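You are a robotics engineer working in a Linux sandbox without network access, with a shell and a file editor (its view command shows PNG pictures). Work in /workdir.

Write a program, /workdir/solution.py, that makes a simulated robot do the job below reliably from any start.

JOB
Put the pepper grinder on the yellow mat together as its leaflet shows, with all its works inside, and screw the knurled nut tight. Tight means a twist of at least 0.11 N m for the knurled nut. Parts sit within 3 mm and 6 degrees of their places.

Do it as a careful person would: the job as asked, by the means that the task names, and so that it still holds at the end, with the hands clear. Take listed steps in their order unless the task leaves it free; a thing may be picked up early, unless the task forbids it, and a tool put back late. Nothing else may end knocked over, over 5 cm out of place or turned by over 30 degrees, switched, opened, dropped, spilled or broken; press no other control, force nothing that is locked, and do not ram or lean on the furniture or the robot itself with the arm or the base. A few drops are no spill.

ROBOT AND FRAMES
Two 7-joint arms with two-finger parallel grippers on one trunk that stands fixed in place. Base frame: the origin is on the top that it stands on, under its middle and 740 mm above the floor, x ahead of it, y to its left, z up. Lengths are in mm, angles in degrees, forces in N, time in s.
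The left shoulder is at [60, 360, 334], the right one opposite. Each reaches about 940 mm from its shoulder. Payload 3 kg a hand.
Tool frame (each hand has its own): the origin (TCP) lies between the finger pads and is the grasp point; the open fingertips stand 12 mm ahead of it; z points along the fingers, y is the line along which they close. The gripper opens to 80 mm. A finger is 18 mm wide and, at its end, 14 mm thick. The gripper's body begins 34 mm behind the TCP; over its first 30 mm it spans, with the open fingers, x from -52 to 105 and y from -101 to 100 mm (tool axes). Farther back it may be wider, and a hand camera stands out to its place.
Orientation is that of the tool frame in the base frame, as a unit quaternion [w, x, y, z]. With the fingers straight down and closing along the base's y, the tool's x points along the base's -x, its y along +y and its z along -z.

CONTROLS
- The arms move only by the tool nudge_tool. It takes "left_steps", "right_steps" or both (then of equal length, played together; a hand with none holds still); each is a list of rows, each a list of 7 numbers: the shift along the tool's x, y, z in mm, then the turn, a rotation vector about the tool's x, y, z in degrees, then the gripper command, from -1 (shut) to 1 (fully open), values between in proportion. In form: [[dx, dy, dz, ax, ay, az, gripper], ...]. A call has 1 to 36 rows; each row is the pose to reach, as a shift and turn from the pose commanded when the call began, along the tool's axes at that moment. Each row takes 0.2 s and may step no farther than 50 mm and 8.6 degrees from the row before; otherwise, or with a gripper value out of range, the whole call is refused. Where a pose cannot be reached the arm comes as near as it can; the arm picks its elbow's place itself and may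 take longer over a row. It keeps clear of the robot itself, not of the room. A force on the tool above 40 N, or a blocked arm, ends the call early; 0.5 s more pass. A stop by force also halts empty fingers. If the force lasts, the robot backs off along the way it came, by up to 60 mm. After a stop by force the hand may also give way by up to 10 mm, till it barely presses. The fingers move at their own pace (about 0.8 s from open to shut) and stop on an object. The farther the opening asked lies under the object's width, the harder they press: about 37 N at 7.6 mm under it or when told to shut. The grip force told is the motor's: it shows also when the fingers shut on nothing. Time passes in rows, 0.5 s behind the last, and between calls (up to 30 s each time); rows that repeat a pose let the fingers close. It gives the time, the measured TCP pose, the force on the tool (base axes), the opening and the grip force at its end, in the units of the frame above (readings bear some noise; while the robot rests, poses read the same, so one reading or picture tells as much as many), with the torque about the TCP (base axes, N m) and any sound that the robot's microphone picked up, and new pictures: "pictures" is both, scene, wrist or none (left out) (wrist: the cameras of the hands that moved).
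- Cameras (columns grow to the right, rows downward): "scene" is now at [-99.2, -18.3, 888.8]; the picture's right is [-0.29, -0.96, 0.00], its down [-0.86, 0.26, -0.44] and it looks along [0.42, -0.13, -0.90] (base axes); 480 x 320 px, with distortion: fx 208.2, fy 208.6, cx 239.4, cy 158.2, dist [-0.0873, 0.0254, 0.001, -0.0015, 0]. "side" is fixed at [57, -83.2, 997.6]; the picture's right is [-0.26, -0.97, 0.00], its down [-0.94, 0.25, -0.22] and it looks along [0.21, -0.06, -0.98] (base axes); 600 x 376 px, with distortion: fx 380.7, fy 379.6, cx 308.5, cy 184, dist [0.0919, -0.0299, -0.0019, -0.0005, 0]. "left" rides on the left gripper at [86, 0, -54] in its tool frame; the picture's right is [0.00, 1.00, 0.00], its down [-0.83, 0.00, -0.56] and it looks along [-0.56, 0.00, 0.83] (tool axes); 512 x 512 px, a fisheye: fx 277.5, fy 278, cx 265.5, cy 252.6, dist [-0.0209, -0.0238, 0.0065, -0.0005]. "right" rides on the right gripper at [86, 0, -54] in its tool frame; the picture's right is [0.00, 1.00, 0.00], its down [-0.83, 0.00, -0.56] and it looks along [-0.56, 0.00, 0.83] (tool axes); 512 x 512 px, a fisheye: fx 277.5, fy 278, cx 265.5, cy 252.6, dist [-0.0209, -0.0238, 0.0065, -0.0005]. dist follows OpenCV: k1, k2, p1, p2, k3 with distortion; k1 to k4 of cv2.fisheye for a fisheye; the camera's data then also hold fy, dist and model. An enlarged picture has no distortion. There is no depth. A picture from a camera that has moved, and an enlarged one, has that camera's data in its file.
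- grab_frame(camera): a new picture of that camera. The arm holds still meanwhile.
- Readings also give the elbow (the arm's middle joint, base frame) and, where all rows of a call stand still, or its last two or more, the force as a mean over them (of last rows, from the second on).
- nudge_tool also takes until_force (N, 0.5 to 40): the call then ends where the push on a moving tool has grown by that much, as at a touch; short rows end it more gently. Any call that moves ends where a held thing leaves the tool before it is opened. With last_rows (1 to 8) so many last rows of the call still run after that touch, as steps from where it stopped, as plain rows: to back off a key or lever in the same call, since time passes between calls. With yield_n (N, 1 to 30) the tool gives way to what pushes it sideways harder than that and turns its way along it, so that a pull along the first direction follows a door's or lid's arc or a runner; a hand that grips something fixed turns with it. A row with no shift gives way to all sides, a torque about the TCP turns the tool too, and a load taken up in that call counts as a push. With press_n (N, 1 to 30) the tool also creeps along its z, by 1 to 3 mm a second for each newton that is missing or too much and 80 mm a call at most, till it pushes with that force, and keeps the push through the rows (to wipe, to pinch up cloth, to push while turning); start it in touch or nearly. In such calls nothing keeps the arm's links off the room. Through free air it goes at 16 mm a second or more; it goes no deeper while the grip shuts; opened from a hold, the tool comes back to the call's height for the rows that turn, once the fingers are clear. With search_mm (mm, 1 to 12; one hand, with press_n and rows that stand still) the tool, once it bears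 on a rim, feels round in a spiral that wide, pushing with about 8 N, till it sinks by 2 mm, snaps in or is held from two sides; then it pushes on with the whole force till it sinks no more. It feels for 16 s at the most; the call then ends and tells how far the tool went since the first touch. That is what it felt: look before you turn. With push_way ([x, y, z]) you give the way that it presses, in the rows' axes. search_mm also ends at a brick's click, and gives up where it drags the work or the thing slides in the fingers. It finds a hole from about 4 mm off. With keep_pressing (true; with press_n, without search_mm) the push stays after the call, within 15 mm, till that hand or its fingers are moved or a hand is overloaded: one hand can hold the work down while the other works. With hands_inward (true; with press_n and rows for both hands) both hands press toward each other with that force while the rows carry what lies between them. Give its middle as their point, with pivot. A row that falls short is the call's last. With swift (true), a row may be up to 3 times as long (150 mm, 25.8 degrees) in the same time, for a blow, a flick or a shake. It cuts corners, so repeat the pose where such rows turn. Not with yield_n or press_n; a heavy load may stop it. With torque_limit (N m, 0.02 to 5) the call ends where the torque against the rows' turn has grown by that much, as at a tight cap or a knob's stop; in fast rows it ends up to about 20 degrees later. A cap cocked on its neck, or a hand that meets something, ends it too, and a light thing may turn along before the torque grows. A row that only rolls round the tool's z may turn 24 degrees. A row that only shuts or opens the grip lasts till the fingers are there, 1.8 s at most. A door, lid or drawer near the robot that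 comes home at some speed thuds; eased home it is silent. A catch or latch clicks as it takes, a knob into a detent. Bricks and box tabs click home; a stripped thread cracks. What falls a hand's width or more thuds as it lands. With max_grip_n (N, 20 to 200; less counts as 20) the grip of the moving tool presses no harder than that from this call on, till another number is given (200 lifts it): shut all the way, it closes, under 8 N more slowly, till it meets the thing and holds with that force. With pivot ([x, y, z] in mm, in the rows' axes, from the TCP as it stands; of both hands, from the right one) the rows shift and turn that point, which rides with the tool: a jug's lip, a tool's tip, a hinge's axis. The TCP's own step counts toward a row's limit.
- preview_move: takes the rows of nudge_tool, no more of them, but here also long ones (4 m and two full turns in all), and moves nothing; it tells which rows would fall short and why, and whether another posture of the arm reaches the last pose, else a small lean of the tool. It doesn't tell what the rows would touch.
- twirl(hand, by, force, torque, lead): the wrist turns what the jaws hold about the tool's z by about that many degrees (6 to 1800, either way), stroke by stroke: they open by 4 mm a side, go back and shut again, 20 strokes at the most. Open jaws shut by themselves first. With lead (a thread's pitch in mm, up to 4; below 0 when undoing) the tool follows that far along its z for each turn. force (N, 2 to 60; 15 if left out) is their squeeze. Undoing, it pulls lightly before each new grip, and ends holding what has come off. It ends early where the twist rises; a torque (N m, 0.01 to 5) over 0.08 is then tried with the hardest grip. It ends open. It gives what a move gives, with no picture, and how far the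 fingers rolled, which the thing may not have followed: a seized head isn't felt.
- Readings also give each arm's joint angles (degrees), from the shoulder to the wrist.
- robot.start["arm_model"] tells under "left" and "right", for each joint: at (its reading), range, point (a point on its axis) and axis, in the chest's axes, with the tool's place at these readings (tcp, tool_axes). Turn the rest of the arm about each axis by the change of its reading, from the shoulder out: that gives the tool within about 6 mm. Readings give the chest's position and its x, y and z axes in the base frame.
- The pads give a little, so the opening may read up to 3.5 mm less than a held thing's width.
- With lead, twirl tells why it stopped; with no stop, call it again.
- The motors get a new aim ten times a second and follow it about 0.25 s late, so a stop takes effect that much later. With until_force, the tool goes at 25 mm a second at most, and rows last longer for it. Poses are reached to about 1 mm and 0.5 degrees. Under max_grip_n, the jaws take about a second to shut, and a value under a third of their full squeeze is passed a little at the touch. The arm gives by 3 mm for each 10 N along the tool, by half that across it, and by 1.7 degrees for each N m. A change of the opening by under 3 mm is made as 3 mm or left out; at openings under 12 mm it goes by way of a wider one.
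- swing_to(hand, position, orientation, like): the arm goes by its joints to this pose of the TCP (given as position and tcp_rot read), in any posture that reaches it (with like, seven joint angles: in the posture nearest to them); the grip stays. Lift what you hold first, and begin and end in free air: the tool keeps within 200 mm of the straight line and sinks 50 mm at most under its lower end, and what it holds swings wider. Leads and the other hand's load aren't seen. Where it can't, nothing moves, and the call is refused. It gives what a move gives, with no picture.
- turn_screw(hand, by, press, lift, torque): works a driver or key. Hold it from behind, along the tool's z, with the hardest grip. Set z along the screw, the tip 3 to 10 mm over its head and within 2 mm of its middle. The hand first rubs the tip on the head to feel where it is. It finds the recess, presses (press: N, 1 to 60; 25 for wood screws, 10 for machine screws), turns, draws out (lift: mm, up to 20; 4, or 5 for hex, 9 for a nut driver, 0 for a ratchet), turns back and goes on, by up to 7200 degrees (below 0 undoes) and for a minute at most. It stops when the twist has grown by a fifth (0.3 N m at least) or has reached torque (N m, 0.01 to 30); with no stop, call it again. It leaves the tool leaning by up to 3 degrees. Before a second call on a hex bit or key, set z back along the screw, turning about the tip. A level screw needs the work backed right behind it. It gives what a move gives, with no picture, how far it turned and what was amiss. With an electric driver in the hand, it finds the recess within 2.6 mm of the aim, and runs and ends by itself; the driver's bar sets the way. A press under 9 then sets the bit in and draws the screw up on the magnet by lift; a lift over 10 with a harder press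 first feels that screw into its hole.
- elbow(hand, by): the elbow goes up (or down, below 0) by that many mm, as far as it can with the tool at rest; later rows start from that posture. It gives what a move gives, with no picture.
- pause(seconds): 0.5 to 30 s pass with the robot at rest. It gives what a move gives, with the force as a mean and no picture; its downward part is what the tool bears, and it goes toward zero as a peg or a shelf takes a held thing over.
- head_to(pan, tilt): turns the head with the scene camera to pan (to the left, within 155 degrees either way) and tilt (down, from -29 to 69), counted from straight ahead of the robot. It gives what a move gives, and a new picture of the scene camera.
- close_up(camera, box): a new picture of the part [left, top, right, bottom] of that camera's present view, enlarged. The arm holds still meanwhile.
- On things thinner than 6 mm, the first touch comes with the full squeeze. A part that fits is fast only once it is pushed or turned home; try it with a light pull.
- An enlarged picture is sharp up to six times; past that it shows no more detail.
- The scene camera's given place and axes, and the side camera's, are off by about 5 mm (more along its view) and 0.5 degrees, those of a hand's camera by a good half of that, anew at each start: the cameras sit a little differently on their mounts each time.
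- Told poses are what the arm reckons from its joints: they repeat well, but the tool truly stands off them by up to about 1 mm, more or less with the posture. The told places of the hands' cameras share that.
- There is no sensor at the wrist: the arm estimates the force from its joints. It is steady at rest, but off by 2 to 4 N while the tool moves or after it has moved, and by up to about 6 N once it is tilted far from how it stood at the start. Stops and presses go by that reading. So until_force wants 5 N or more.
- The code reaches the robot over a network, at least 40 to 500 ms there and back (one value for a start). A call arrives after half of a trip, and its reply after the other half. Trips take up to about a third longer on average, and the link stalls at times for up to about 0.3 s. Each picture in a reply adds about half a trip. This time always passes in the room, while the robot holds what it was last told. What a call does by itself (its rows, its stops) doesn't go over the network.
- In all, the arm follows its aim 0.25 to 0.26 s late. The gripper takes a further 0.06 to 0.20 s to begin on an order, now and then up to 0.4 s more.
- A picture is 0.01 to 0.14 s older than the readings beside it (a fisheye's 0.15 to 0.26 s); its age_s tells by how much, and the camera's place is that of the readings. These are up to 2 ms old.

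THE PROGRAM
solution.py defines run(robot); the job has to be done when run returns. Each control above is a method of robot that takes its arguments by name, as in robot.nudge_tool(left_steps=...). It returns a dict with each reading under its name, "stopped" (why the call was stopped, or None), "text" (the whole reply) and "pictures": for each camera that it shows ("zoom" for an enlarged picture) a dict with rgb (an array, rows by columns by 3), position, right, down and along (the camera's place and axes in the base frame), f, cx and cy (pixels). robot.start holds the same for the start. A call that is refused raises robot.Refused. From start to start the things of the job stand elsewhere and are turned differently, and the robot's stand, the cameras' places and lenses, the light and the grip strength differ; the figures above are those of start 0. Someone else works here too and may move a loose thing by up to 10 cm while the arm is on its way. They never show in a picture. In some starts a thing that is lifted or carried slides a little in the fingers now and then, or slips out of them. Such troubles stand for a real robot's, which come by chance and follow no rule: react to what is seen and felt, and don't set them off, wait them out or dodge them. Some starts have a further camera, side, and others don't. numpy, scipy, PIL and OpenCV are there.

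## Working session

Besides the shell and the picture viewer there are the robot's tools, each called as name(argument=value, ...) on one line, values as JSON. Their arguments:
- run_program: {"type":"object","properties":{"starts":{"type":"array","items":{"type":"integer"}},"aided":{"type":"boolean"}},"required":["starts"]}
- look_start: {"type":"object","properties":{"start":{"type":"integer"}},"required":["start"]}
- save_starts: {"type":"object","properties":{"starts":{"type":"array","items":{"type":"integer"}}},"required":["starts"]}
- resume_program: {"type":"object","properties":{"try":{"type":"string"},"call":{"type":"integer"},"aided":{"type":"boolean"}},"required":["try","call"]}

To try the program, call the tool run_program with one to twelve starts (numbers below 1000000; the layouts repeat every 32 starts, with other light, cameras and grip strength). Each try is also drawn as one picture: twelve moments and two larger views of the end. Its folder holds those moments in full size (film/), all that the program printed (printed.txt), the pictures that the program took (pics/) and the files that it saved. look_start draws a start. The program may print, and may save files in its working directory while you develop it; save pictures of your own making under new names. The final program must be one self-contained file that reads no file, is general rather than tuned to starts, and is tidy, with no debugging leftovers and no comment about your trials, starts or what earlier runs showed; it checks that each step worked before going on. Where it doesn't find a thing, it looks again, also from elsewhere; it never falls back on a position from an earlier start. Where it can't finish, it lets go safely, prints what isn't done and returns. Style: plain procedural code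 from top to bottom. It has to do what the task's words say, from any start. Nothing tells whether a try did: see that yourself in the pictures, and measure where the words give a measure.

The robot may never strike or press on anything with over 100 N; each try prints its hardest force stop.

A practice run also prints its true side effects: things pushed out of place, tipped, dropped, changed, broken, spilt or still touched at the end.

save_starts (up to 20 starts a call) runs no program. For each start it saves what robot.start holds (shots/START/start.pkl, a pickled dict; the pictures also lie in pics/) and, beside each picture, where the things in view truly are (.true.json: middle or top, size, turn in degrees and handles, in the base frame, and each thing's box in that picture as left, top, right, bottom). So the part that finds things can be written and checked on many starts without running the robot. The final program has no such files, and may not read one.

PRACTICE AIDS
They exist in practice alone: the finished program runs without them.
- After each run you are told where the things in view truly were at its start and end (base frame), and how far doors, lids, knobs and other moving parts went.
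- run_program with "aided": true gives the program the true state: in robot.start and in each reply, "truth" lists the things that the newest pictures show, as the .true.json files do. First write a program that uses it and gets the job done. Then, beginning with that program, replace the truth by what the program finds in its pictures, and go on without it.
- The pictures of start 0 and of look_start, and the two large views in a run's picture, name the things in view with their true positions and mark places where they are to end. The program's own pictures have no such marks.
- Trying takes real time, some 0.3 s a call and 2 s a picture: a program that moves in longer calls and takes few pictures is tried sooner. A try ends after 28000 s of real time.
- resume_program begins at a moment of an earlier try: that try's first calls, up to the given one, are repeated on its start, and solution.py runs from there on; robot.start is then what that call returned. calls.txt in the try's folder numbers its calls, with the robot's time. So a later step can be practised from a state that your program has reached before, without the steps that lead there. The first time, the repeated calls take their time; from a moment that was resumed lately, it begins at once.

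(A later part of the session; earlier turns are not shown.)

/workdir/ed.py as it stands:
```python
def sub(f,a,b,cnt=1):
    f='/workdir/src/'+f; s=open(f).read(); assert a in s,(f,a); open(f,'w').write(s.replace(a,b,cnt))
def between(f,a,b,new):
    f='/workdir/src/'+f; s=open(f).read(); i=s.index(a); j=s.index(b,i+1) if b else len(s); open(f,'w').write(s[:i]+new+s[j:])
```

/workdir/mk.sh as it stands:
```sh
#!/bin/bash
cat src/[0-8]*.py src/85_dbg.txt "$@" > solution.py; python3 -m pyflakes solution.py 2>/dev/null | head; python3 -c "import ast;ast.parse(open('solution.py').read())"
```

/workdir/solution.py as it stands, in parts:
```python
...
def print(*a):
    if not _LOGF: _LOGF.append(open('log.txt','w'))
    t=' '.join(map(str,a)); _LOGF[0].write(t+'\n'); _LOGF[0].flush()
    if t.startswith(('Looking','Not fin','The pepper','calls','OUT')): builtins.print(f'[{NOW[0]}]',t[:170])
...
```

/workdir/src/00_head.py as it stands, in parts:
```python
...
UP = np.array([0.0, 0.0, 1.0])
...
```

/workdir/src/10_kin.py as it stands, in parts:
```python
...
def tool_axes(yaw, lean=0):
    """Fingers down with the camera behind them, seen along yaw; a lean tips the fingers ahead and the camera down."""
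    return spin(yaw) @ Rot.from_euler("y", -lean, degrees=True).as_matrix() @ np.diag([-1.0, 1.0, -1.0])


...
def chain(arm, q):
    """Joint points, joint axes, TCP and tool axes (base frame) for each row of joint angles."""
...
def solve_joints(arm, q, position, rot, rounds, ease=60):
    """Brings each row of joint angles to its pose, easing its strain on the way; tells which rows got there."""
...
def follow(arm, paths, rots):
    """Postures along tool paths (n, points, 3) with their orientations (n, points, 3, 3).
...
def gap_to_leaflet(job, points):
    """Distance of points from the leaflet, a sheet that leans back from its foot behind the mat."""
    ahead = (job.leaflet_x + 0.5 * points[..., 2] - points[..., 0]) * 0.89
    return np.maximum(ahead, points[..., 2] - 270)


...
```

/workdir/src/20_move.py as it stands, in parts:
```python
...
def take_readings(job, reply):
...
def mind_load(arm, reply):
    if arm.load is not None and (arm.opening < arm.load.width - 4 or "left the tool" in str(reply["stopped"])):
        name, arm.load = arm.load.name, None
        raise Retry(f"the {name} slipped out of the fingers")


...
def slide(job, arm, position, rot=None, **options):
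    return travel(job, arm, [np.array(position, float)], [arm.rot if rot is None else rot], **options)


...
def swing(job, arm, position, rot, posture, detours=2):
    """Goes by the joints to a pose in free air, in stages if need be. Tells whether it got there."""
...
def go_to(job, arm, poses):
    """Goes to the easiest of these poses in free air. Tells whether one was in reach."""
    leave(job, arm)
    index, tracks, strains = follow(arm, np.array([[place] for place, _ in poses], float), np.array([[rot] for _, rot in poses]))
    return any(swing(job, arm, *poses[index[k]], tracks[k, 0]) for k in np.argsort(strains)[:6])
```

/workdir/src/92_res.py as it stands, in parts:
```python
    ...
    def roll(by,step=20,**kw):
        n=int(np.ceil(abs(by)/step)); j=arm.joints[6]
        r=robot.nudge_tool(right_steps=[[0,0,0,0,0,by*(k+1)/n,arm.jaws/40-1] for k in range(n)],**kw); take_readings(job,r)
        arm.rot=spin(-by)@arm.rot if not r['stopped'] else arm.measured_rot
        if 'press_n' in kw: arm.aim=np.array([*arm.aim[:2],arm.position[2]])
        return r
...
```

```bash
cd /workdir; grep -v REFUSED runs/033_start0/log.txt | cut -c1-220 | grep -n -A8 "take nut" | head -30; grep -v REFUSED runs/033_start4/log.txt | cut -c1-250 | grep -A100 "take nut" | head -90; tail -5 runs/033_start1/calls.txt | cut -c1-400; grep -n "^29[0-3]" runs/033_start1/calls.txt | cut -c1-300 | head
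```

```text
121:  [385] fit 46 take nut [ 330.83 -340.18    0.18   -0.     -0.     -0.02] d [-1.06  0.08 -0.12 -0.   -0.   -0.07] found [0.56] T [ 331. -341.    9. -138.    0.]
122-  [391] fit 47 check_load nut [ 436.04 -335.02  221.01    0.57  -29.58   -1.49] d [ 1.49 -2.08 -1.61 -1.54 -0.28 -1.47] found [0.54] T [ 431. -334.  230. -134.   30.]
123-  [391] enter: none of 5
124-  [391] enter: none of 23
125-  [391] enter: none of 24
126-  [391] enter: none of 23
127-  [391] enter: none of 21
128-  [391] enter: none of 22
129-  [391] enter: none of 24
  [353] fit 47 take nut [ 192.59 -311.85    0.15   -0.     -0.      0.35] d [-0.53 -0.15 -0.15 -0.   -0.    0.03] found [0.59] T [ 193. -312.    9.  -40.    0.]
  [359] fit 48 check_load nut [ 338.65 -258.94  225.37   14.53  -41.13    0.13] d [ 0.98 -0.45 -0.25 -0.17 -0.61 -0.22] found [0.54] T [ 333. -261.  232.  -47.   43.]
  [360] >> swing_to ['heard: thud', 'stopped (right hand): the held thing left the tool; the commanded pose is now the measured one']
Looking round again: the nut slipped out of the fingers.
DBG grinder head [ 402.7  -233.     91.99    0.      0.     -0.98] 0.97
DBG found nut False [383.53 -64.37   0.3    0.    -0.    -0.01] 0.94
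  [384] survey 3 cpu 1 missing [] {'spindle': [-0.0, 0.0, 0, np.float64(0.0)], 'cone': [-0.0, 0.0, 0, np.float64(0.0)], 'ring': [-0.0, 0.0, 0, np.float64(0.0)], 'spring': [-0.0, 0.0, 0, np.float64(0.0)], 'body': [-0.0, 0.0, 0, np.float64(0.0)], 'bush
  [387] enter #0 of 24 lean -0  cost 0.0 gap 25 [383.53 -64.37  15.3 ] [ 43.  15.  -0. 149.   0.  16.  12.]
  [388] fit 49 take nut [382.52 -64.28   0.16   0.    -0.    -0.32] d [-1.01  0.09 -0.14 -0.   -0.   -0.31] found [0.6] T [383. -64.   9. -11.   0.]
  [394] fit 50 check_load nut [384.39 -64.31 199.18   0.62  -0.8   -0.43] d [ 1.33  0.52 -1.38  0.62 -0.8  -0.11] found [0.43] T [384. -65. 208. -10.   0.]
  [397] enter #0 of 3 lean -1  cost 0.7 gap 25 [ 403.2  -233.99  144.34] [ 29. -13.   2. 162.  -1.  30. -98.]
  [401] fit 51 look_at_spindle spindle [ 403.15 -233.01    0.37    0.     -0.     21.57] d [ 0.45 -0.01  0.07  0.   -0.    0.  ] found [0.47 0.54] T [ 403. -233.   67.  112.    0.]
  [402] fit 52 check_load nut [ 345.92 -193.88  148.55    0.57    0.65   99.44] d [-0.48  1.02 -0.51  0.57  0.65 -0.12] found [0.65] T [ 347. -195.  159.   90.    1.]
  [405] >> nudge_tool ["stopped in row 5 (right hand): the force on the tool changed by as much as was asked; the commanded pose now lies on the row's line, as far along as the tool got"]
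DBG nut depth 1.9423150922137893 [0.5 1.5 0.2]
  [412] fit 53 look_at_nut nut [ 401.99 -231.42  132.16   -0.     -0.     -0.01] d [-0.85  1.67  0.34 -0.   -0.   -0.01] found [0.53] T [ 403. -231.  142. -120.    0.]
  [421] fit 54 look_at_nut nut [ 402.43 -231.8   131.68   -0.      0.      0.01] d [ 0.45 -0.38 -0.48 -0.    0.    0.01] found [0.49] T [ 403. -232.  141.  -39.    0.]
  [430] fit 55 look_at_nut nut [ 402.02 -231.48  130.7    -0.     -0.      0.  ] d [-0.42  0.32 -0.98 -0.   -0.    0.  ] found [0.54] T [ 403. -232.  140.   41.    0.]
  [439] fit 56 look_at_nut nut [ 401.77 -231.97  130.2     0.     -0.     -0.  ] d [-0.25 -0.49 -0.5   0.   -0.   -0.  ] found [0.6] T [ 402. -232.  139.  123.    0.]
  [448] fit 57 look_at_nut nut [ 401.6  -232.01  129.18    0.     -0.      0.01] d [-0.17 -0.04 -1.01  0.   -0.    0.01] found [0.6] T [ 402. -232.  139. -157.    0.]
  [457] fit 58 look_at_nut nut [ 401.93 -231.85  128.75   -0.      0.      0.  ] d [ 0.32  0.16 -0.44 -0.    0.    0.  ] found [0.48] T [ 402. -232.  138.  -77.    0.]
  [466] fit 59 look_at_nut nut [ 402.22 -231.47  128.06   -0.      0.01    0.02] d [ 0.29  0.38 -0.69 -0.    0.01  0.02] found [0.48] T [ 402. -232.  137.    3.    0.]
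  [475] fit 60 look_at_nut nut [ 402.41 -231.19  127.52   -0.      0.01    0.02] d [ 0.19  0.29 -0.54 -0.    0.01  0.02] found [0.55] T [ 402. -232.  136.   85.    0.]
DBG twist -0.11694974476995487 [-0.07 -0.1  -0.12 -0.11 -0.13 -0.15 -0.23 -0.13 -0.23 -0.1  -0.2   0.03 -0.06  0.02] [ 1.3  1.1 -0.5] 144.7
  [492] fit 61 look_at_nut nut [ 402.34 -231.25  127.55    0.      0.01    0.  ] d [-0.08 -0.07  0.03  0.    0.01  0.  ] found [0.49] T [ 402. -232.  136.   85.    0.]
DBG twist 0.005741762209800923 [-0.09  0.08  0.03 -0.07  0.06  0.02 -0.07 -0.01] [-1.   1.4 10.5] 139.8
  [509] fit 62 look_at_nut nut [ 402.45 -231.37  126.48    0.     -0.     -0.03] d [ 0.12 -0.12 -1.06  0.   -0.   -0.03] found [0.55] T [ 404. -231.  136.  -39.    0.]
DBG twist 0.04988879616651658 [-0.02  0.07 -0.    0.05  0.02  0.06  0.03 -0.04  0.14  0.06  0.07  0.04  0.14  0.  ] [-1.1  2.2 18.1] 142.6
  [531] fit 63 look_at_nut nut [ 401.52 -231.02  126.73   -0.     -0.      0.02] d [-0.93  0.36  0.24 -0.   -0.    0.02] found [0.54] T [ 403. -231.  136.   67.    0.]
The pepper grinder is put together and its nut is tight.
calls 533 cpu 62.187928902
288 520.6 s nudge_tool
289 522.2 s nudge_tool
290 524.0 s nudge_tool
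291 526.9 s nudge_tool
292 527.2 s close_up
290:290 524.0 s nudge_tool
291:291 526.9 s nudge_tool
292:292 527.2 s close_up
```

```bash
cd /workdir; grep -n "enter #" runs/033_start*/log.txt | grep arc | cut -c1-200; cat > src/95_x.txt <<'E'
def _run(robot):
    job,arm=resumed(robot,1,[0]*6); arm.jaws=0.0
    print('OUT',arm.position,arm.joints,arm.opening)
    def attempt(tag,q):
        _,_,tcp,tool=chain(arm,np.array([q],float)); q0=arm.joints.copy()
        ok=swing(job,arm,tcp[0],tool[0],q,0); print('OUT',tag,ok,np.round(q),tcp[0].round(),'now',arm.joints.round())
        return ok
    q0=arm.joints.copy()
    attempt('tiny',q0+[0,0,0,-4,0,0,0])
    goal=np.array([20,-5,0,125,0,55,20.])
    for f in (1,0.5,0.25,0.12):
        if attempt(f'frac{f}',arm.joints+(goal-arm.joints)*f): break
    for k in range(4):
        for f in (1,0.5,0.25,0.12):
            if attempt(f'frac{f}',arm.joints+(goal-arm.joints)*f): break
        if f==1: break
E
./mk.sh src/94_head.txt src/95_x.txt
```

```text
runs/033_start0/log.txt:11:  [33] enter #0 of 7 lean -38 arc cost 3.9 gap 25 [ 177.03 -190.36  111.3 ] [ 63. -20.   6. 168. -15.  68. -17.]
runs/033_start0/log.txt:22:  [67] enter #0 of 20 lean -38 arc cost 3.7 gap 21 [ 227.8  -272.59   17.29] [ 17.   2.   7. 167.   7.  49.   3.]
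runs/033_start0/log.txt:120:  [384] enter #0 of 2 lean -0 arc cost 10.6 gap 16 [ 331.89 -340.26   15.3 ] [  50.   23.  -59.  154. -123.  -24. -151.]
runs/033_start1/log.txt:16:  [48] enter #0 of 4 lean -48 arc cost 10.9 gap 5 [ 159.32 -255.22   17.89] [ 24.   3.   9. 170.  16.  54.   3.]
runs/033_start1/log.txt:19:  [58] enter #0 of 1 lean -48 arc cost 4.0 gap 25 [ 451.96 -219.31   49.8 ] [  25.   -9.    2.  161. -119.   28.  -33.]
runs/033_start1/log.txt:93:  [285] enter #0 of 2 lean -0 arc cost 10.0 gap 25 [ 265.45 -192.36   15.3 ] [ -8.  23.  61. 156. 121. -23.  62.]
runs/033_start4/log.txt:46:  [129] enter #0 of 15 lean -12 arc cost 8.0 gap 25 [ 222.53 -253.63   16.9 ] [  38.   14.   15.  158.  148.  -21. -186.]
runs/033_start4/log.txt:238:  [245] enter #0 of 31 lean -12 arc cost 4.2 gap 25 [ 302.41 -304.91   16.4 ] [   2.   13.  -16.  160. -123.  -18. -158.]
runs/033_start4/log.txt:493:  [352] enter #0 of 13 lean -48 arc cost 10.4 gap 5 [ 193.12 -311.69   18.01] [  9.   4.   9. 168.   2.  56.   1.]
```

resume_program(try="033_start1", call=292, aided=true)

```text
start 1: the program ran to its end; ended at 537 s after 7 calls; force stops 0; side effects: pm knob is still touched; picture: runs/034_start1/film.png
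truly, at the start (base frame, mm): grinder spindle middle [452.0, -218.0, 67.0], turned -98.0 degrees; grinding cone middle [160.0, -256.0, 9.0], turned -76.0 degrees; grinding ring middle [290.0, -124.0, 9.0], turned 81.0 degrees; grinder spring middle [419.0, -290.0, 10.0], turned 32.0 degrees; grinder body middle [172.0, -98.0, 43.0], turned 11.0 degrees; guide bush middle [435.0, -100.0, 6.0], turned -82.0 degrees; grinder head middle [336.0, -281.0, 18.0], turned -112.0 degrees; knurled nut middle [266.0, -192.0, 9.0], turned 31.0 degrees; leaflet middle [636.0, -200.0, 133.0], turned -88.0 degrees; cheese slate middle [425.0, 95.0, 7.0], turned -90.0 degrees; leaflet middle [634.0, 295.0, 133.0], turned -90.0 degrees; leaflet middle [951.0, 105.0, 133.0], turned 90.0 degrees; goat cheese box middle [425.0, 180.0, 14.0], turned -80.0 degrees
truly, at the end (base frame, mm): grinder spindle middle [451.0, -218.0, 67.0], turned -98.0 degrees; grinding cone middle [452.0, -218.0, 15.0], turned 82.0 degrees; grinding ring middle [451.0, -218.0, 15.0], turned -56.0 degrees; grinder spring middle [451.0, -218.0, 33.0], turned 125.0 degrees; grinder body middle [451.0, -218.0, 49.0], turned -33.0 degrees; guide bush middle [451.0, -217.0, 93.0], turned -69.0 degrees; grinder head middle [451.0, -218.0, 110.0], turned -97.0 degrees; knurled nut middle [563.0, -176.0, 331.0], turned 166.0 degrees; leaflet middle [636.0, -200.0, 133.0], turned -88.0 degrees; gauze panel middle [346.0, 450.0, 48.0], turned -90.0 degrees; gauze panel middle [388.0, 450.0, 48.0], turned -90.0 degrees; gauze panel middle [304.0, 450.0, 48.0], turned -90.0 degrees; gauze panel middle [262.0, 450.0, 48.0], turned -90.0 degrees; cheese safe frame middle [328.0, 295.0, 57.0], turned -90.0 degrees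; panel holder middle [325.0, 450.0, 9.0], turned -90.0 degrees; thumb nut middle [219.0, 330.0, 8.0], turned -90.0 degrees
[0] OUT [ 341.1 -130.6  235.8] [-94.1  20.6 150.1 154.9 125.4 -22.1  57.6] 20.0
[1] OUT tiny True [-94.  21. 150. 151. 125. -22.  58.] [ 360. -110.  262.] now [-90.  22. 148. 152. 121. -23.  62.]
[1] OUT frac1 False [ 20.  -5.   0. 125.   0.  55.  20.] [ 562. -177.  337.] now [-90.  22. 148. 152. 121. -23.  62.]
[1] OUT frac0.5 False [-35.   8.  74. 138.  60.  16.  41.] [500. -24. 234.] now [-90.  22. 148. 152. 121. -23.  62.]
[2] OUT frac0.25 True [-63.  15. 111. 145.  91.  -4.  52.] [446. -45. 240.] now [-60.  18. 108. 145.  90.  -6.  51.]
[2] OUT frac1 False [ 20.  -5.   0. 125.   0.  55.  20.] [ 562. -177.  337.] now [-60.  18. 108. 145.  90.  -6.  51.]
[3] OUT frac0.5 True [-20.   6.  54. 135.  45.  25.  35.] [520. -35. 238.] now [-21.   6.  55. 135.  45.  24.  35.]
[4] OUT frac1 True [ 20.  -5.   0. 125.   0.  55.  20.] [ 562. -177.  337.] now [ 17.  -5.   3. 125.   0.  55.  20.]
[4] calls 4 cpu 0.729882467
```

```bash
cd /workdir; python3 - <<'E'
from ed import *
between('20_move.py','def halfway','def enter','''def part_way(arm, posture, share):
    """A pose well up in the air, and its posture, about that share of the way from the arm's posture to another."""
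    between = (arm.joints + share * (posture - arm.joints))[None]
    _, _, tcp, tool = chain(arm, between)
    between = solve_joints(arm, between, np.maximum(tcp, [-np.inf, -np.inf, 270]), tool, 20, 0)[0]
    _, _, tcp, tool = chain(arm, between)
    return tcp[0], tool[0], between[0]


def swing_once(job, arm, position, rot, posture):
    orientation = np.roll(Rot.from_matrix(rot).as_quat(), 1)
    try:
        reply = job.robot.swing_to(hand=arm.name, position=[*map(float, position)], orientation=[*map(float, orientation)],
                                   like=[*map(float, posture)])
    except job.robot.Refused:
        return False
    take_readings(job, reply)
    arrived = np.linalg.norm(arm.position - position) < 5 and Rot.from_matrix(rot.T @ arm.measured_rot).magnitude() < 0.04
    arm.aim, arm.rot = (np.array(position, float), rot) if arrived else (arm.position, arm.measured_rot)
    mind_load(arm, reply)
    return arrived


def swing(job, arm, position, rot, posture):
    """Goes by the joints to a pose in free air, in stages if the robot finds no way in one. Tells whether it got there."""
    for _ in range(5):
        if swing_once(job, arm, position, rot, posture):
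            return True
        if np.abs(posture - arm.joints).max() < 25:
            return False
        stages = (part_way(arm, posture, share) for share in (0.5, 0.25, 0.12))
        if not any(stage[0][2] > 250 and gap_to_leaflet(job, stage[0]) > 60 and swing_once(job, arm, *stage) for stage in stages):
            return False
    return False


''')
E
cat > src/95_x.txt <<'E'
_so=swing_once
def swing_once(job,arm,p,r,q):
    ok=_so(job,arm,p,r,q); print('OUT',ok,np.round(q),np.round(p),'now',arm.joints.round()); return ok
def _run(robot):
    job,arm=resumed(robot,1,[0]*6); arm.jaws=0.0
    print('OUT',arm.position,arm.joints,arm.opening)
    print('OUT',go_to(job,arm,[([420,-200,230],tool_axes(100))]))
E
./mk.sh src/94_head.txt src/95_x.txt; grep -c . runs/033_start4/log.txt; grep -v REFUSED runs/033_start4/log.txt | sed -n 20,70p | cut -c1-200;  grep REFUSED runs/033_start4/log.txt | cut -c1-100 | uniq -c
```

```text
524
Looking round again: the cone slipped out of the fingers.
DBG found bush False [ 302.41 -304.91    0.29    0.     -0.     -0.08] 0.99
DBG found cone False [ 428.47 -283.33    0.3    -0.      0.      0.14] 0.96
DBG found spring False [ 439.26 -149.1    -0.2     0.      0.      0.02] 0.96
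DBG found ring False [ 222.53 -253.63    0.3     0.     -0.      0.02] 0.93
DBG found head False [419.58 -27.75   0.29  -0.    -0.     0.04] 0.9
DBG found spindle False [ 402.69 -233.      0.29   -0.      0.      0.07] 0.88
DBG found body False [ 298.12 -133.27    0.29   -0.      0.      0.01] 0.86
DBG found nut False [ 193.12 -311.69    0.3    -0.      0.      0.32] 0.82
  [80] survey 2 cpu 9 missing [] {'bush': [0.0, 0.0, 0, np.float64(0.0)], 'cone': [-1.0, -0.0, 0, np.float64(0.0)], 'spring': [0.0, -0.0, 0, np.float64(0.0)], 'ring': [1.0, -1.0, 0, np.float64(0.0)], 
  survey spindle [ 402.21 -232.52    0.28   -0.     -0.     25.14] [0.76 0.76] T [ 402. -232.   67.  110.    0.]
  [83] enter #0 of 5 lean -0  cost 0.0 gap 25 [ 433.21 -286.22  185.28] [ 12. -14.  -1. 159.  -0.  35.  71.]
  [88] enter #0 of 5 lean -0  cost 0.0 gap 25 [ 449.71 -192.67  185.28] [ 20.  -7.   4. 151.   0.  36. -17.]
  [93] enter #0 of 5 lean -0  cost 0.4 gap 25 [ 354.72 -192.67  185.28] [  33.  -21.   -4.  166.   -2.   35. -109.]
  [94] fit 3 calibrate spindle [ 402.42 -232.52    0.28   -0.     -0.     20.62] d [ 0.21  0.   -0.   -0.   -0.   -4.52] found [0.85 0.81 0.87] T [ 402. -232.   67.  110.    0.]
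DBG mount [ 1.53 -2.27  2.34 -0.26 -0.1   0.02]
  [98] enter #0 of 7 lean -25  cost 5.4 gap 9 [ 428.47 -283.33   16.97] [ -3.  14.  10. 146.  18.  43.  21.]
  [99] fit 4 take cone [ 428.61 -282.78    0.31   -0.      0.      3.95] d [ 0.14  0.55  0.02 -0.    0.    3.81] found [0.44] T [ 429. -283.    9.   95.    0.]
  [105] fit 5 check_load cone [ 427.36 -282.95  200.79   -0.27    0.      4.42] d [-0.59 -0.04  0.87 -0.27  0.    0.48] found [0.52] T [ 428. -283.  209.   95.    0.]
  [108] enter #0 of 3 lean -25  cost 0.1 gap 25 [ 403.17 -232.45  100.99] [ -0.   1.  11. 142.  12.  60.  17.]
  [112] fit 6 look_at_spindle spindle [ 402.05 -232.61    0.1    -0.07   -0.02   20.37] d [-0.36 -0.08 -0.2  -0.07 -0.02  0.01] found [0.88 0.84] T [ 402. -232.   67.  110.    0.]
  [113] fit 7 check_load cone [ 440.32 -223.2   149.1     0.24   -0.5    20.29] d [-0.54  0.09 -0.69  0.24 -0.5  -0.06] found [0.57] T [ 441. -224.  157.  110.    1.]
DBG insert (0, 0, 0) depth 49.094450953402244 of 49.299999232811416 [ 0.5 -0.4  0.1]
  [122] enter #0 of 4 lean -0  cost 0.1 gap 25 [ 402.05 -232.61  160.1 ] [  26.  -10.   -6.  159.   -2.   31. -178.]
  [124] fit 8 look_at_spindle spindle [ 402.58 -232.43    0.47   -0.01    0.     19.66] d [ 0.53  0.18  0.17 -0.01  0.   -0.7 ] found [0.91] T [ 402. -233.   67.  110.    0.]
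  [125] fit 9 is_seated cone [ 402.77 -232.69    6.47    0.07    0.18   19.88] d [ 0.19 -0.27  0.3   0.07  0.18  0.22] found [0.55] T [ 402. -233.   15.  112.    0.]
  [129] enter #0 of 15 lean -12 arc cost 8.0 gap 25 [ 222.53 -253.63   16.9 ] [  38.   14.   15.  158.  148.  -21. -186.]
  [130] fit 10 take ring [ 222.03 -254.37    0.04   -0.     -0.      0.02] d [-0.5  -0.74 -0.26 -0.    0.   -0.  ] found [0.94] T [ 222. -253.    9.    0.    0.]
  [136] fit 11 check_load ring [ 331.25 -182.3   223.57   19.88  -30.56    0.02] d [-0.06 -0.3  -0.14 -0.15  0.05 -0.01] found [0.78] T [ 327. -185.  231.   -6.   37.]
  [136] enter: none of 16
  [136] enter: none of 18
  [136] enter: none of 24
  [136] enter: none of 5
  [136] enter: none of 4
  [138] enter: none of 4
  [138] enter: none of 0
  [143] enter #0 of 3 lean -12  cost 4.6 gap 7 [369.25 -78.06  17.35] [ 36.  14.   5. 146.  12.  30.  27.]
  [144] fit 12 check_load ring [369.66 -78.24  52.75  -0.06   0.02 -86.79] d [ 0.51 -0.8   0.5  -0.06  0.02  0.39] found [0.9] T [370. -78.  62. -87.   0.]
  [146] >> nudge_tool ["stopped in row 6 (right hand): the force on the tool changed by as much as was asked; the commanded pose now lies on the row's line, as far along as the tool got"]
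  [152] enter #0 of 12 lean -12  cost 5.9 gap 7 [368.96 -78.24  16.91] [ 33.  14.   8. 146.  10.  30.  28.]
  [153] fit 13 take ring [369.51 -77.68   0.07  -0.     0.   -87.13] d [ 0.55  0.55 -0.23 -0.    0.   -0.34] found [0.95] T [370. -77.   9. -87.   0.]
  [159] fit 14 check_load ring [368.92 -78.72 199.94  -0.07   0.2  -86.95] d [-0.1  -0.11 -0.63 -0.07  0.2   0.17] found [0.85] T [369. -79. 209. -92.   0.]
  [162] enter #0 of 16 lean -12  cost 0.0 gap 25 [ 402.66 -232.3   103.03] [ 21.   0.  -3. 144.  -1.  48.  -4.]
  [166] fit 15 look_at_spindle spindle [ 402.27 -232.74   -0.05   -0.08    0.01   20.08] d [-0.31 -0.32 -0.35 -0.08  0.01  0.41] found [0.84 0.87] T [ 402. -233.   67.  110.    0.]
  [167] fit 16 check_load ring [ 444.08 -195.02  149.29   -0.09    0.19  -66.75] d [-0.04 -0.58 -0.46 -0.09  0.19  0.2 ] found [0.85] T [ 445. -195.  159.  -72.    0.]
DBG insert (0, 0, 0) depth 48.563951421402066 of 48.49999795262468 [0.  0.9 0.8]
  [176] enter #0 of 4 lean -0  cost 0.1 gap 25 [ 402.27 -232.74  159.95] [  25.  -10.   -5.  159.   -1.   31. -179.]
  [178] fit 17 look_at_spindle spindle [ 402.5  -232.59    0.54   -0.01   -0.     19.52] d [ 0.23  0.15  0.24 -0.01 -0.   -0.56] found [0.92] T [ 402. -233.   67.  110.    0.]
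  [179] fit 18 is_seated ring [ 402.73 -232.71    5.96    0.07   -0.47   19.52] d [ 0.24 -0.12 -0.08  0.07 -0.47  0.  ] found [0.84] T [ 403. -232.   15.  -73.    0.]
  [183] enter #0 of 17 lean -12  cost 2.1 gap 16 [ 439.26 -149.1    16.41] [ 44.  15. -16. 149. -31.  15. -76.]
  [184] fit 19 take spring [ 438.89 -149.2    -0.21    0.     -0.     -0.23] d [-0.36 -0.1  -0.01 -0.   -0.   -0.25] found [0.72] T [ 439. -149.   10.   97.    0.]
    145   [136] REFUSED swing_to it found no way there; nothing moved
      1   [137] REFUSED swing_to it found no way there; nothing moved
      3   [138] REFUSED swing_to it found no way there; nothing moved
    211   [252] REFUSED swing_to it found no way there; nothing moved
      1   [253] REFUSED swing_to it found no way there; nothing moved
      6   [254] REFUSED swing_to it found no way there; nothing moved
```

resume_program(try="033_start1", call=292, aided=true)

```text
start 1: the program ran to its end; ended at 559 s after 46 calls; force stops 0; side effects: pm knob is still touched; picture: runs/035_start1/film.png
truly, at the start (base frame, mm): grinder spindle middle [452.0, -218.0, 67.0], turned -98.0 degrees; grinding cone middle [160.0, -256.0, 9.0], turned -76.0 degrees; grinding ring middle [290.0, -124.0, 9.0], turned 81.0 degrees; grinder spring middle [419.0, -290.0, 10.0], turned 32.0 degrees; grinder body middle [172.0, -98.0, 43.0], turned 11.0 degrees; guide bush middle [435.0, -100.0, 6.0], turned -82.0 degrees; grinder head middle [336.0, -281.0, 18.0], turned -112.0 degrees; knurled nut middle [266.0, -192.0, 9.0], turned 31.0 degrees; leaflet middle [636.0, -200.0, 133.0], turned -88.0 degrees; cheese slate middle [425.0, 95.0, 7.0], turned -90.0 degrees; leaflet middle [634.0, 295.0, 133.0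], turned -90.0 degrees; leaflet middle [951.0, 105.0, 133.0], turned 90.0 degrees; goat cheese box middle [425.0, 180.0, 14.0], turned -80.0 degrees
truly, at the end (base frame, mm): grinder spindle middle [451.0, -218.0, 67.0], turned -98.0 degrees; grinder body middle [451.0, -218.0, 49.0], turned -33.0 degrees; grinder head middle [451.0, -218.0, 110.0], turned -97.0 degrees; knurled nut middle [420.0, -199.0, 224.0], turned -94.0 degrees; leaflet middle [636.0, -200.0, 133.0], turned -88.0 degrees; cheese slate middle [425.0, 95.0, 7.0], turned -90.0 degrees; gauze panel middle [346.0, 450.0, 48.0], turned -90.0 degrees; gauze panel middle [388.0, 450.0, 48.0], turned -90.0 degrees; gauze panel middle [304.0, 450.0, 48.0], turned -90.0 degrees; gauze panel middle [262.0, 450.0, 48.0], turned -90.0 degrees; cheese safe frame middle [328.0, 295.0, 57.0], turned -90.0 degrees; cheese safe roof middle [290.0, 132.0, 16.0], turned -90.0 degrees; panel holder middle [325.0, 450.0, 9.0], turned -90.0 degrees; thumb nut middle [219.0, 330.0, 8.0], turned -90.0 degrees; goat cheese box middle [425.0, 180.0, 14.0], turned -80.0 degrees; leaflet middle [634.0, 295.0, 133.0], turned -90.0 degrees
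52. -48. 270.] now [ -33.   29.   81.  123.  103.  -23. -122.]
[7] OUT False [ 19. -18.   6. 154.   2.  43. -78.] [ 420 -200  230] now [ -33.   29.   81.  123.  103.  -23. -122.]
[7] OUT False [ -7.  -1.  42. 138.  49.  17. -94.] [533. -58. 270.] now [ -33.   29.   81.  123.  103.  -23. -122.]
[7] OUT False [-13.   8.  53. 133.  70.   1. -98.] [560. -41. 270.] now [ -33.   29.   81.  123.  103.  -23. -122.]
[8] OUT True [ -31.   28.   78.  122.  103.  -21. -132.] [561. -43. 270.] now [ -32.   29.   80.  123.  100.  -22. -129.]
[8] OUT False [ 19. -18.   6. 154.   2.  43. -78.] [ 420 -200  230] now [ -32.   29.   80.  123.  100.  -22. -129.]
[8] OUT False [ -7.  -1.  41. 138.  48.  18. -98.] [532. -56. 270.] now [ -32.   29.   80.  123.  100.  -22. -129.]
[8] OUT False [ -14.    9.   53.  132.   69.    2. -105.] [562. -36. 270.] now [ -32.   29.   80.  123.  100.  -22. -129.]
[9] OUT True [ -31.   32.   80.  121.   98.  -23. -139.] [566. -38. 270.] now [ -32.   32.   81.  122.   98.  -23. -138.]
[9] OUT False [ 19. -18.   6. 154.   2.  43. -78.] [ 420 -200  230] now [ -32.   32.   81.  122.   98.  -23. -138.]
[9] OUT False [  -7.   -0.   42.  138.   47.   18. -102.] [532. -50. 270.] now [ -32.   32.   81.  122.   98.  -23. -138.]
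[9] OUT False [ -12.    9.   53.  132.   68.    2. -112.] [563. -28. 270.] now [ -32.   32.   81.  122.   98.  -23. -138.]
[10] OUT True [ -29.   31.   77.  119.  103.  -21. -152.] [568. -30. 270.] now [ -30.   33.   79.  120.   99.  -22. -149.]
[10] OUT False [  8. -18.  17. 154.   8.  44. -82.] [ 420 -200  230] now [ -30.   33.   79.  120.   99.  -22. -149.]
[10] OUT False [ -12.    1.   47.  137.   51.   17. -111.] [534. -45. 270.] now [ -30.   33.   79.  120.   99.  -22. -149.]
[10] OUT False [ -16.   12.   57.  130.   72.    1. -123.] [566. -22. 270.] now [ -30.   33.   79.  120.   99.  -22. -149.]
[11] OUT True [ -30.   34.   79.  120.   96.  -22. -154.] [571. -24. 270.] now [ -30.   33.   79.  120.   96.  -21. -153.]
[11] OUT False [  8. -18.  17. 154.   8.  44. -82.] [ 420 -200  230] now [ -30.   33.   79.  120.   96.  -21. -153.]
[11] OUT False [ -11.    0.   47.  137.   50.   18. -113.] [532. -43. 270.] now [ -30.   33.   79.  120.   96.  -21. -153.]
[12] OUT True [ -16.   12.   58.  130.   70.    2. -127.] [565. -17. 270.] now [ -18.   13.   59.  130.   70.    1. -127.]
[13] OUT True [  8. -18.  17. 154.   8.  44. -82.] [ 420 -200  230] now [  9. -18.  16. 154.   7.  43. -81.]
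[13] OUT True
[13] calls 13 cpu 0.708386932
```

```bash
cd /workdir; head -24 runs/035_start1/printed.txt; cat > src/95_x.txt <<'E'
_so=swing_once
def swing_once(job,arm,p,r,q):
    ok=_so(job,arm,p,r,q); print('OUT',ok,np.round(q),np.round(p),'now',arm.joints.round()); return ok
def once(job,arm,p,r):
    index,tracks,strains=follow(arm,np.array([[p]],float),np.array([[r]])); return swing_once(job,arm,np.array(p,float),r,tracks[strains.argmin(),0])
def _run(robot):
    job,arm=resumed(robot,1,[0]*6); arm.jaws=0.0
    for k in range(3):
        if any(once(job,arm,p,tool_axes(y)) for p in ([420,-200,230],[400,-200,400]) for y in (100,-60)): break
        slide(job,arm,arm.aim+70*UP); print('OUT up',arm.position,arm.joints)
E
./mk.sh src/94_head.txt src/95_x.txt
```

```text
[0] OUT [ 341.4 -130.7  235.9] [-94.1  20.6 150.1 154.9 125.4 -22.1  57.6] 20.0
[0] OUT False [ 27. -18.  -4. 154.  -2.  43. -75.] [ 420 -200  230] now [-94.  21. 150. 155. 125. -22.  58.]
[0] OUT False [-25. -36.  57. 152.  64.  50.  -2.] [ 418. -111.  270.] now [-94.  21. 150. 155. 125. -22.  58.]
[0] OUT False [-128.   27.  162.  166.    8.   13.  102.] [ 394. -109.  270.] now [-94.  21. 150. 155. 125. -22.  58.]
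[1] OUT True [-72.  30. 127. 147. 124. -31.  22.] [ 370. -112.  270.] now [-75.  28. 128. 146. 127. -29.  19.]
[1] OUT False [ 27. -18.  -4. 154.  -2.  43. -75.] [ 420 -200  230] now [-75.  28. 128. 146. 127. -29.  19.]
[1] OUT False [-25. -27.  58. 149.  64.  39. -19.] [453. -99. 270.] now [-75.  28. 128. 146. 127. -29.  19.]
[2] OUT True [-56.  32. 107. 136. 123. -31. -39.] [431. -92. 270.] now [-57.  31. 107. 135. 125. -30. -40.]
[2] OUT False [ 27. -18.  -4. 154.  -2.  43. -75.] [ 420 -200  230] now [-57.  31. 107. 135. 125. -30. -40.]
[2] OUT False [-15. -12.  48. 145.  55.  25. -46.] [494. -88. 270.] now [-57.  31. 107. 135. 125. -30. -40.]
[3] OUT True [-47.  34.  97. 129. 116. -31. -80.] [486. -82. 270.] now [-47.  34.  97. 129. 115. -31. -79.]
[3] OUT False [ 27. -18.  -4. 154.  -2.  43. -75.] [ 420 -200  230] now [-47.  34.  97. 129. 115. -31. -79.]
[3] OUT False [ -9.  -6.  42. 142.  50.  20. -66.] [516. -75. 270.] now [-47.  34.  97. 129. 115. -31. -79.]
[3] OUT False [-21.  -4.  59. 141.  68.   9. -48.] [523. -69. 270.] now [-47.  34.  97. 129. 115. -31. -79.]
[4] OUT True [-43.  34.  93. 127. 109. -31. -90.] [509. -75. 270.] now [-43.  35.  93. 128. 107. -32. -88.]
[4] OUT False [ 27. -18.  -4. 154.  -2.  43. -75.] [ 420 -200  230] now [-43.  35.  93. 128. 107. -32. -88.]
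[4] OUT False [ -7.  -4.  41. 141.  47.  18. -72.] [520. -66. 270.] now [-43.  35.  93. 128. 107. -32. -88.]
[4] OUT False [-15.   0.  54. 139.  64.   5. -59.] [534. -57. 270.] now [-43.  35.  93. 128. 107. -32. -88.]
[5] OUT True [ -39.   32.   88.  125.  107.  -28. -102.] [526. -64. 270.] now [ -39.   33.   88.  125.  106.  -30. -101.]
[5] OUT False [ 19. -18.   6. 154.   2.  43. -78.] [ 420 -200  230] now [ -39.   33.   88.  125.  106.  -30. -101.]
[5] OUT False [-10.  -3.  45. 140.  50.  17. -82.] [526. -61. 270.] now [ -39.   33.   88.  125.  106.  -30. -101.]
[5] OUT False [-12.   4.  52. 136.  68.   2. -75.] [546. -50. 270.] now [ -39.   33.   88.  125.  106.  -30. -101.]
[6] OUT True [ -35.   30.   84.  124.  105.  -26. -112.] [541. -56. 270.] now [ -36.   31.   85.  124.  103.  -26. -111.]
[6] OUT False [ 19. -18.   6. 154.   2.  43. -78.] [ 420 -200  230] now [ -36.   31.   85.  124.  103.  -26. -111.]
```

resume_program(try="033_start1", call=292, aided=true)

```text
start 1: the program ran to its end; ended at 536 s after 15 calls; force stops 0; side effects: pm knob is still touched; picture: runs/036_start1/film.png
truly, at the start (base frame, mm): grinder spindle middle [452.0, -218.0, 67.0], turned -98.0 degrees; grinding cone middle [160.0, -256.0, 9.0], turned -76.0 degrees; grinding ring middle [290.0, -124.0, 9.0], turned 81.0 degrees; grinder spring middle [419.0, -290.0, 10.0], turned 32.0 degrees; grinder body middle [172.0, -98.0, 43.0], turned 11.0 degrees; guide bush middle [435.0, -100.0, 6.0], turned -82.0 degrees; grinder head middle [336.0, -281.0, 18.0], turned -112.0 degrees; knurled nut middle [266.0, -192.0, 9.0], turned 31.0 degrees; leaflet middle [636.0, -200.0, 133.0], turned -88.0 degrees; cheese slate middle [425.0, 95.0,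 7.0], turned -90.0 degrees; leaflet middle [634.0, 295.0, 133.0], turned -90.0 degrees; leaflet middle [951.0, 105.0, 133.0], turned 90.0 degrees; goat cheese box middle [425.0, 180.0, 14.0], turned -80.0 degrees
truly, at the end (base frame, mm): grinder spindle middle [451.0, -218.0, 67.0], turned -98.0 degrees; grinder body middle [451.0, -218.0, 49.0], turned -33.0 degrees; grinder head middle [451.0, -218.0, 110.0], turned -97.0 degrees; knurled nut middle [344.0, -128.0, 322.0], turned 29.0 degrees; gauze panel middle [346.0, 450.0, 48.0], turned -90.0 degrees; leaflet middle [636.0, -200.0, 133.0], turned -88.0 degrees; gauze panel middle [388.0, 450.0, 48.0], turned -90.0 degrees; gauze panel middle [304.0, 450.0, 48.0], turned -90.0 degrees; gauze panel middle [262.0, 450.0, 48.0], turned -90.0 degrees; cheese slate middle [425.0, 95.0, 7.0], turned -90.0 degrees; cheese safe frame middle [328.0, 295.0, 57.0], turned -90.0 degrees; cheese safe roof middle [290.0, 132.0, 16.0], turned -90.0 degrees; panel holder middle [325.0, 450.0, 9.0], turned -90.0 degrees; thumb nut middle [219.0, 330.0, 8.0], turned -90.0 degrees; leaflet middle [634.0, 295.0, 133.0], turned -90.0 degrees; thumb nut middle [219.0, 260.0, 8.0], turned -90.0 degrees
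[0] OUT False [ 27. -18.  -4. 154.  -2.  43. -75.] [ 420. -200.  230.] now [-94.  21. 150. 155. 125. -22.  58.]
[0] OUT False [ 27. -18.  -3. 154.  -1.  43.  85.] [ 420. -200.  230.] now [-94.  21. 150. 155. 125. -22.  58.]
[0] OUT False [ 26. -33.  -0. 141.  -0.  72. -75.] [ 400. -200.  400.] now [-94.  21. 150. 155. 125. -22.  58.]
[0] OUT False [ 26. -33.  -1. 141.  -0.  72.  86.] [ 400. -200.  400.] now [-94.  21. 150. 155. 125. -22.  58.]
[1] OUT up [ 341.6 -130.2  305.8] [-98.4  25.8 152.1 145.2 144.1 -32.8  34.1]
[1] OUT False [ 27. -18.  -4. 154.  -2.  43. -75.] [ 420. -200.  230.] now [-98.  26. 152. 145. 144. -33.  34.]
[1] OUT False [ 27. -18.  -3. 154.  -1.  43.  85.] [ 420. -200.  230.] now [-98.  26. 152. 145. 144. -33.  34.]
[1] OUT False [ 26. -33.  -0. 141.  -0.  72. -75.] [ 400. -200.  400.] now [-98.  26. 152. 145. 144. -33.  34.]
[1] OUT False [ 26. -33.  -1. 141.  -0.  72.  86.] [ 400. -200.  400.] now [-98.  26. 152. 145. 144. -33.  34.]
[2] OUT up [ 342.2 -130.4  326. ] [-116.    23.7  163.3  141.1  161.1  -32.8   15.2]
[2] OUT False [ 27. -18.  -4. 154.  -2.  43. -75.] [ 420. -200.  230.] now [-116.   24.  163.  141.  161.  -33.   15.]
[2] OUT False [ 27. -18.  -3. 154.  -1.  43.  85.] [ 420. -200.  230.] now [-116.   24.  163.  141.  161.  -33.   15.]
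[2] OUT False [ 26. -33.  -0. 141.  -0.  72. -75.] [ 400. -200.  400.] now [-116.   24.  163.  141.  161.  -33.   15.]
[2] OUT False [ 26. -33.  -1. 141.  -0.  72.  86.] [ 400. -200.  400.] now [-116.   24.  163.  141.  161.  -33.   15.]
[3] OUT up [ 341.8 -130.3  328. ] [-115.8   23.8  163.2  140.9  161.   -33.1   15.2]
[3] calls 3 cpu 0.620216465
```

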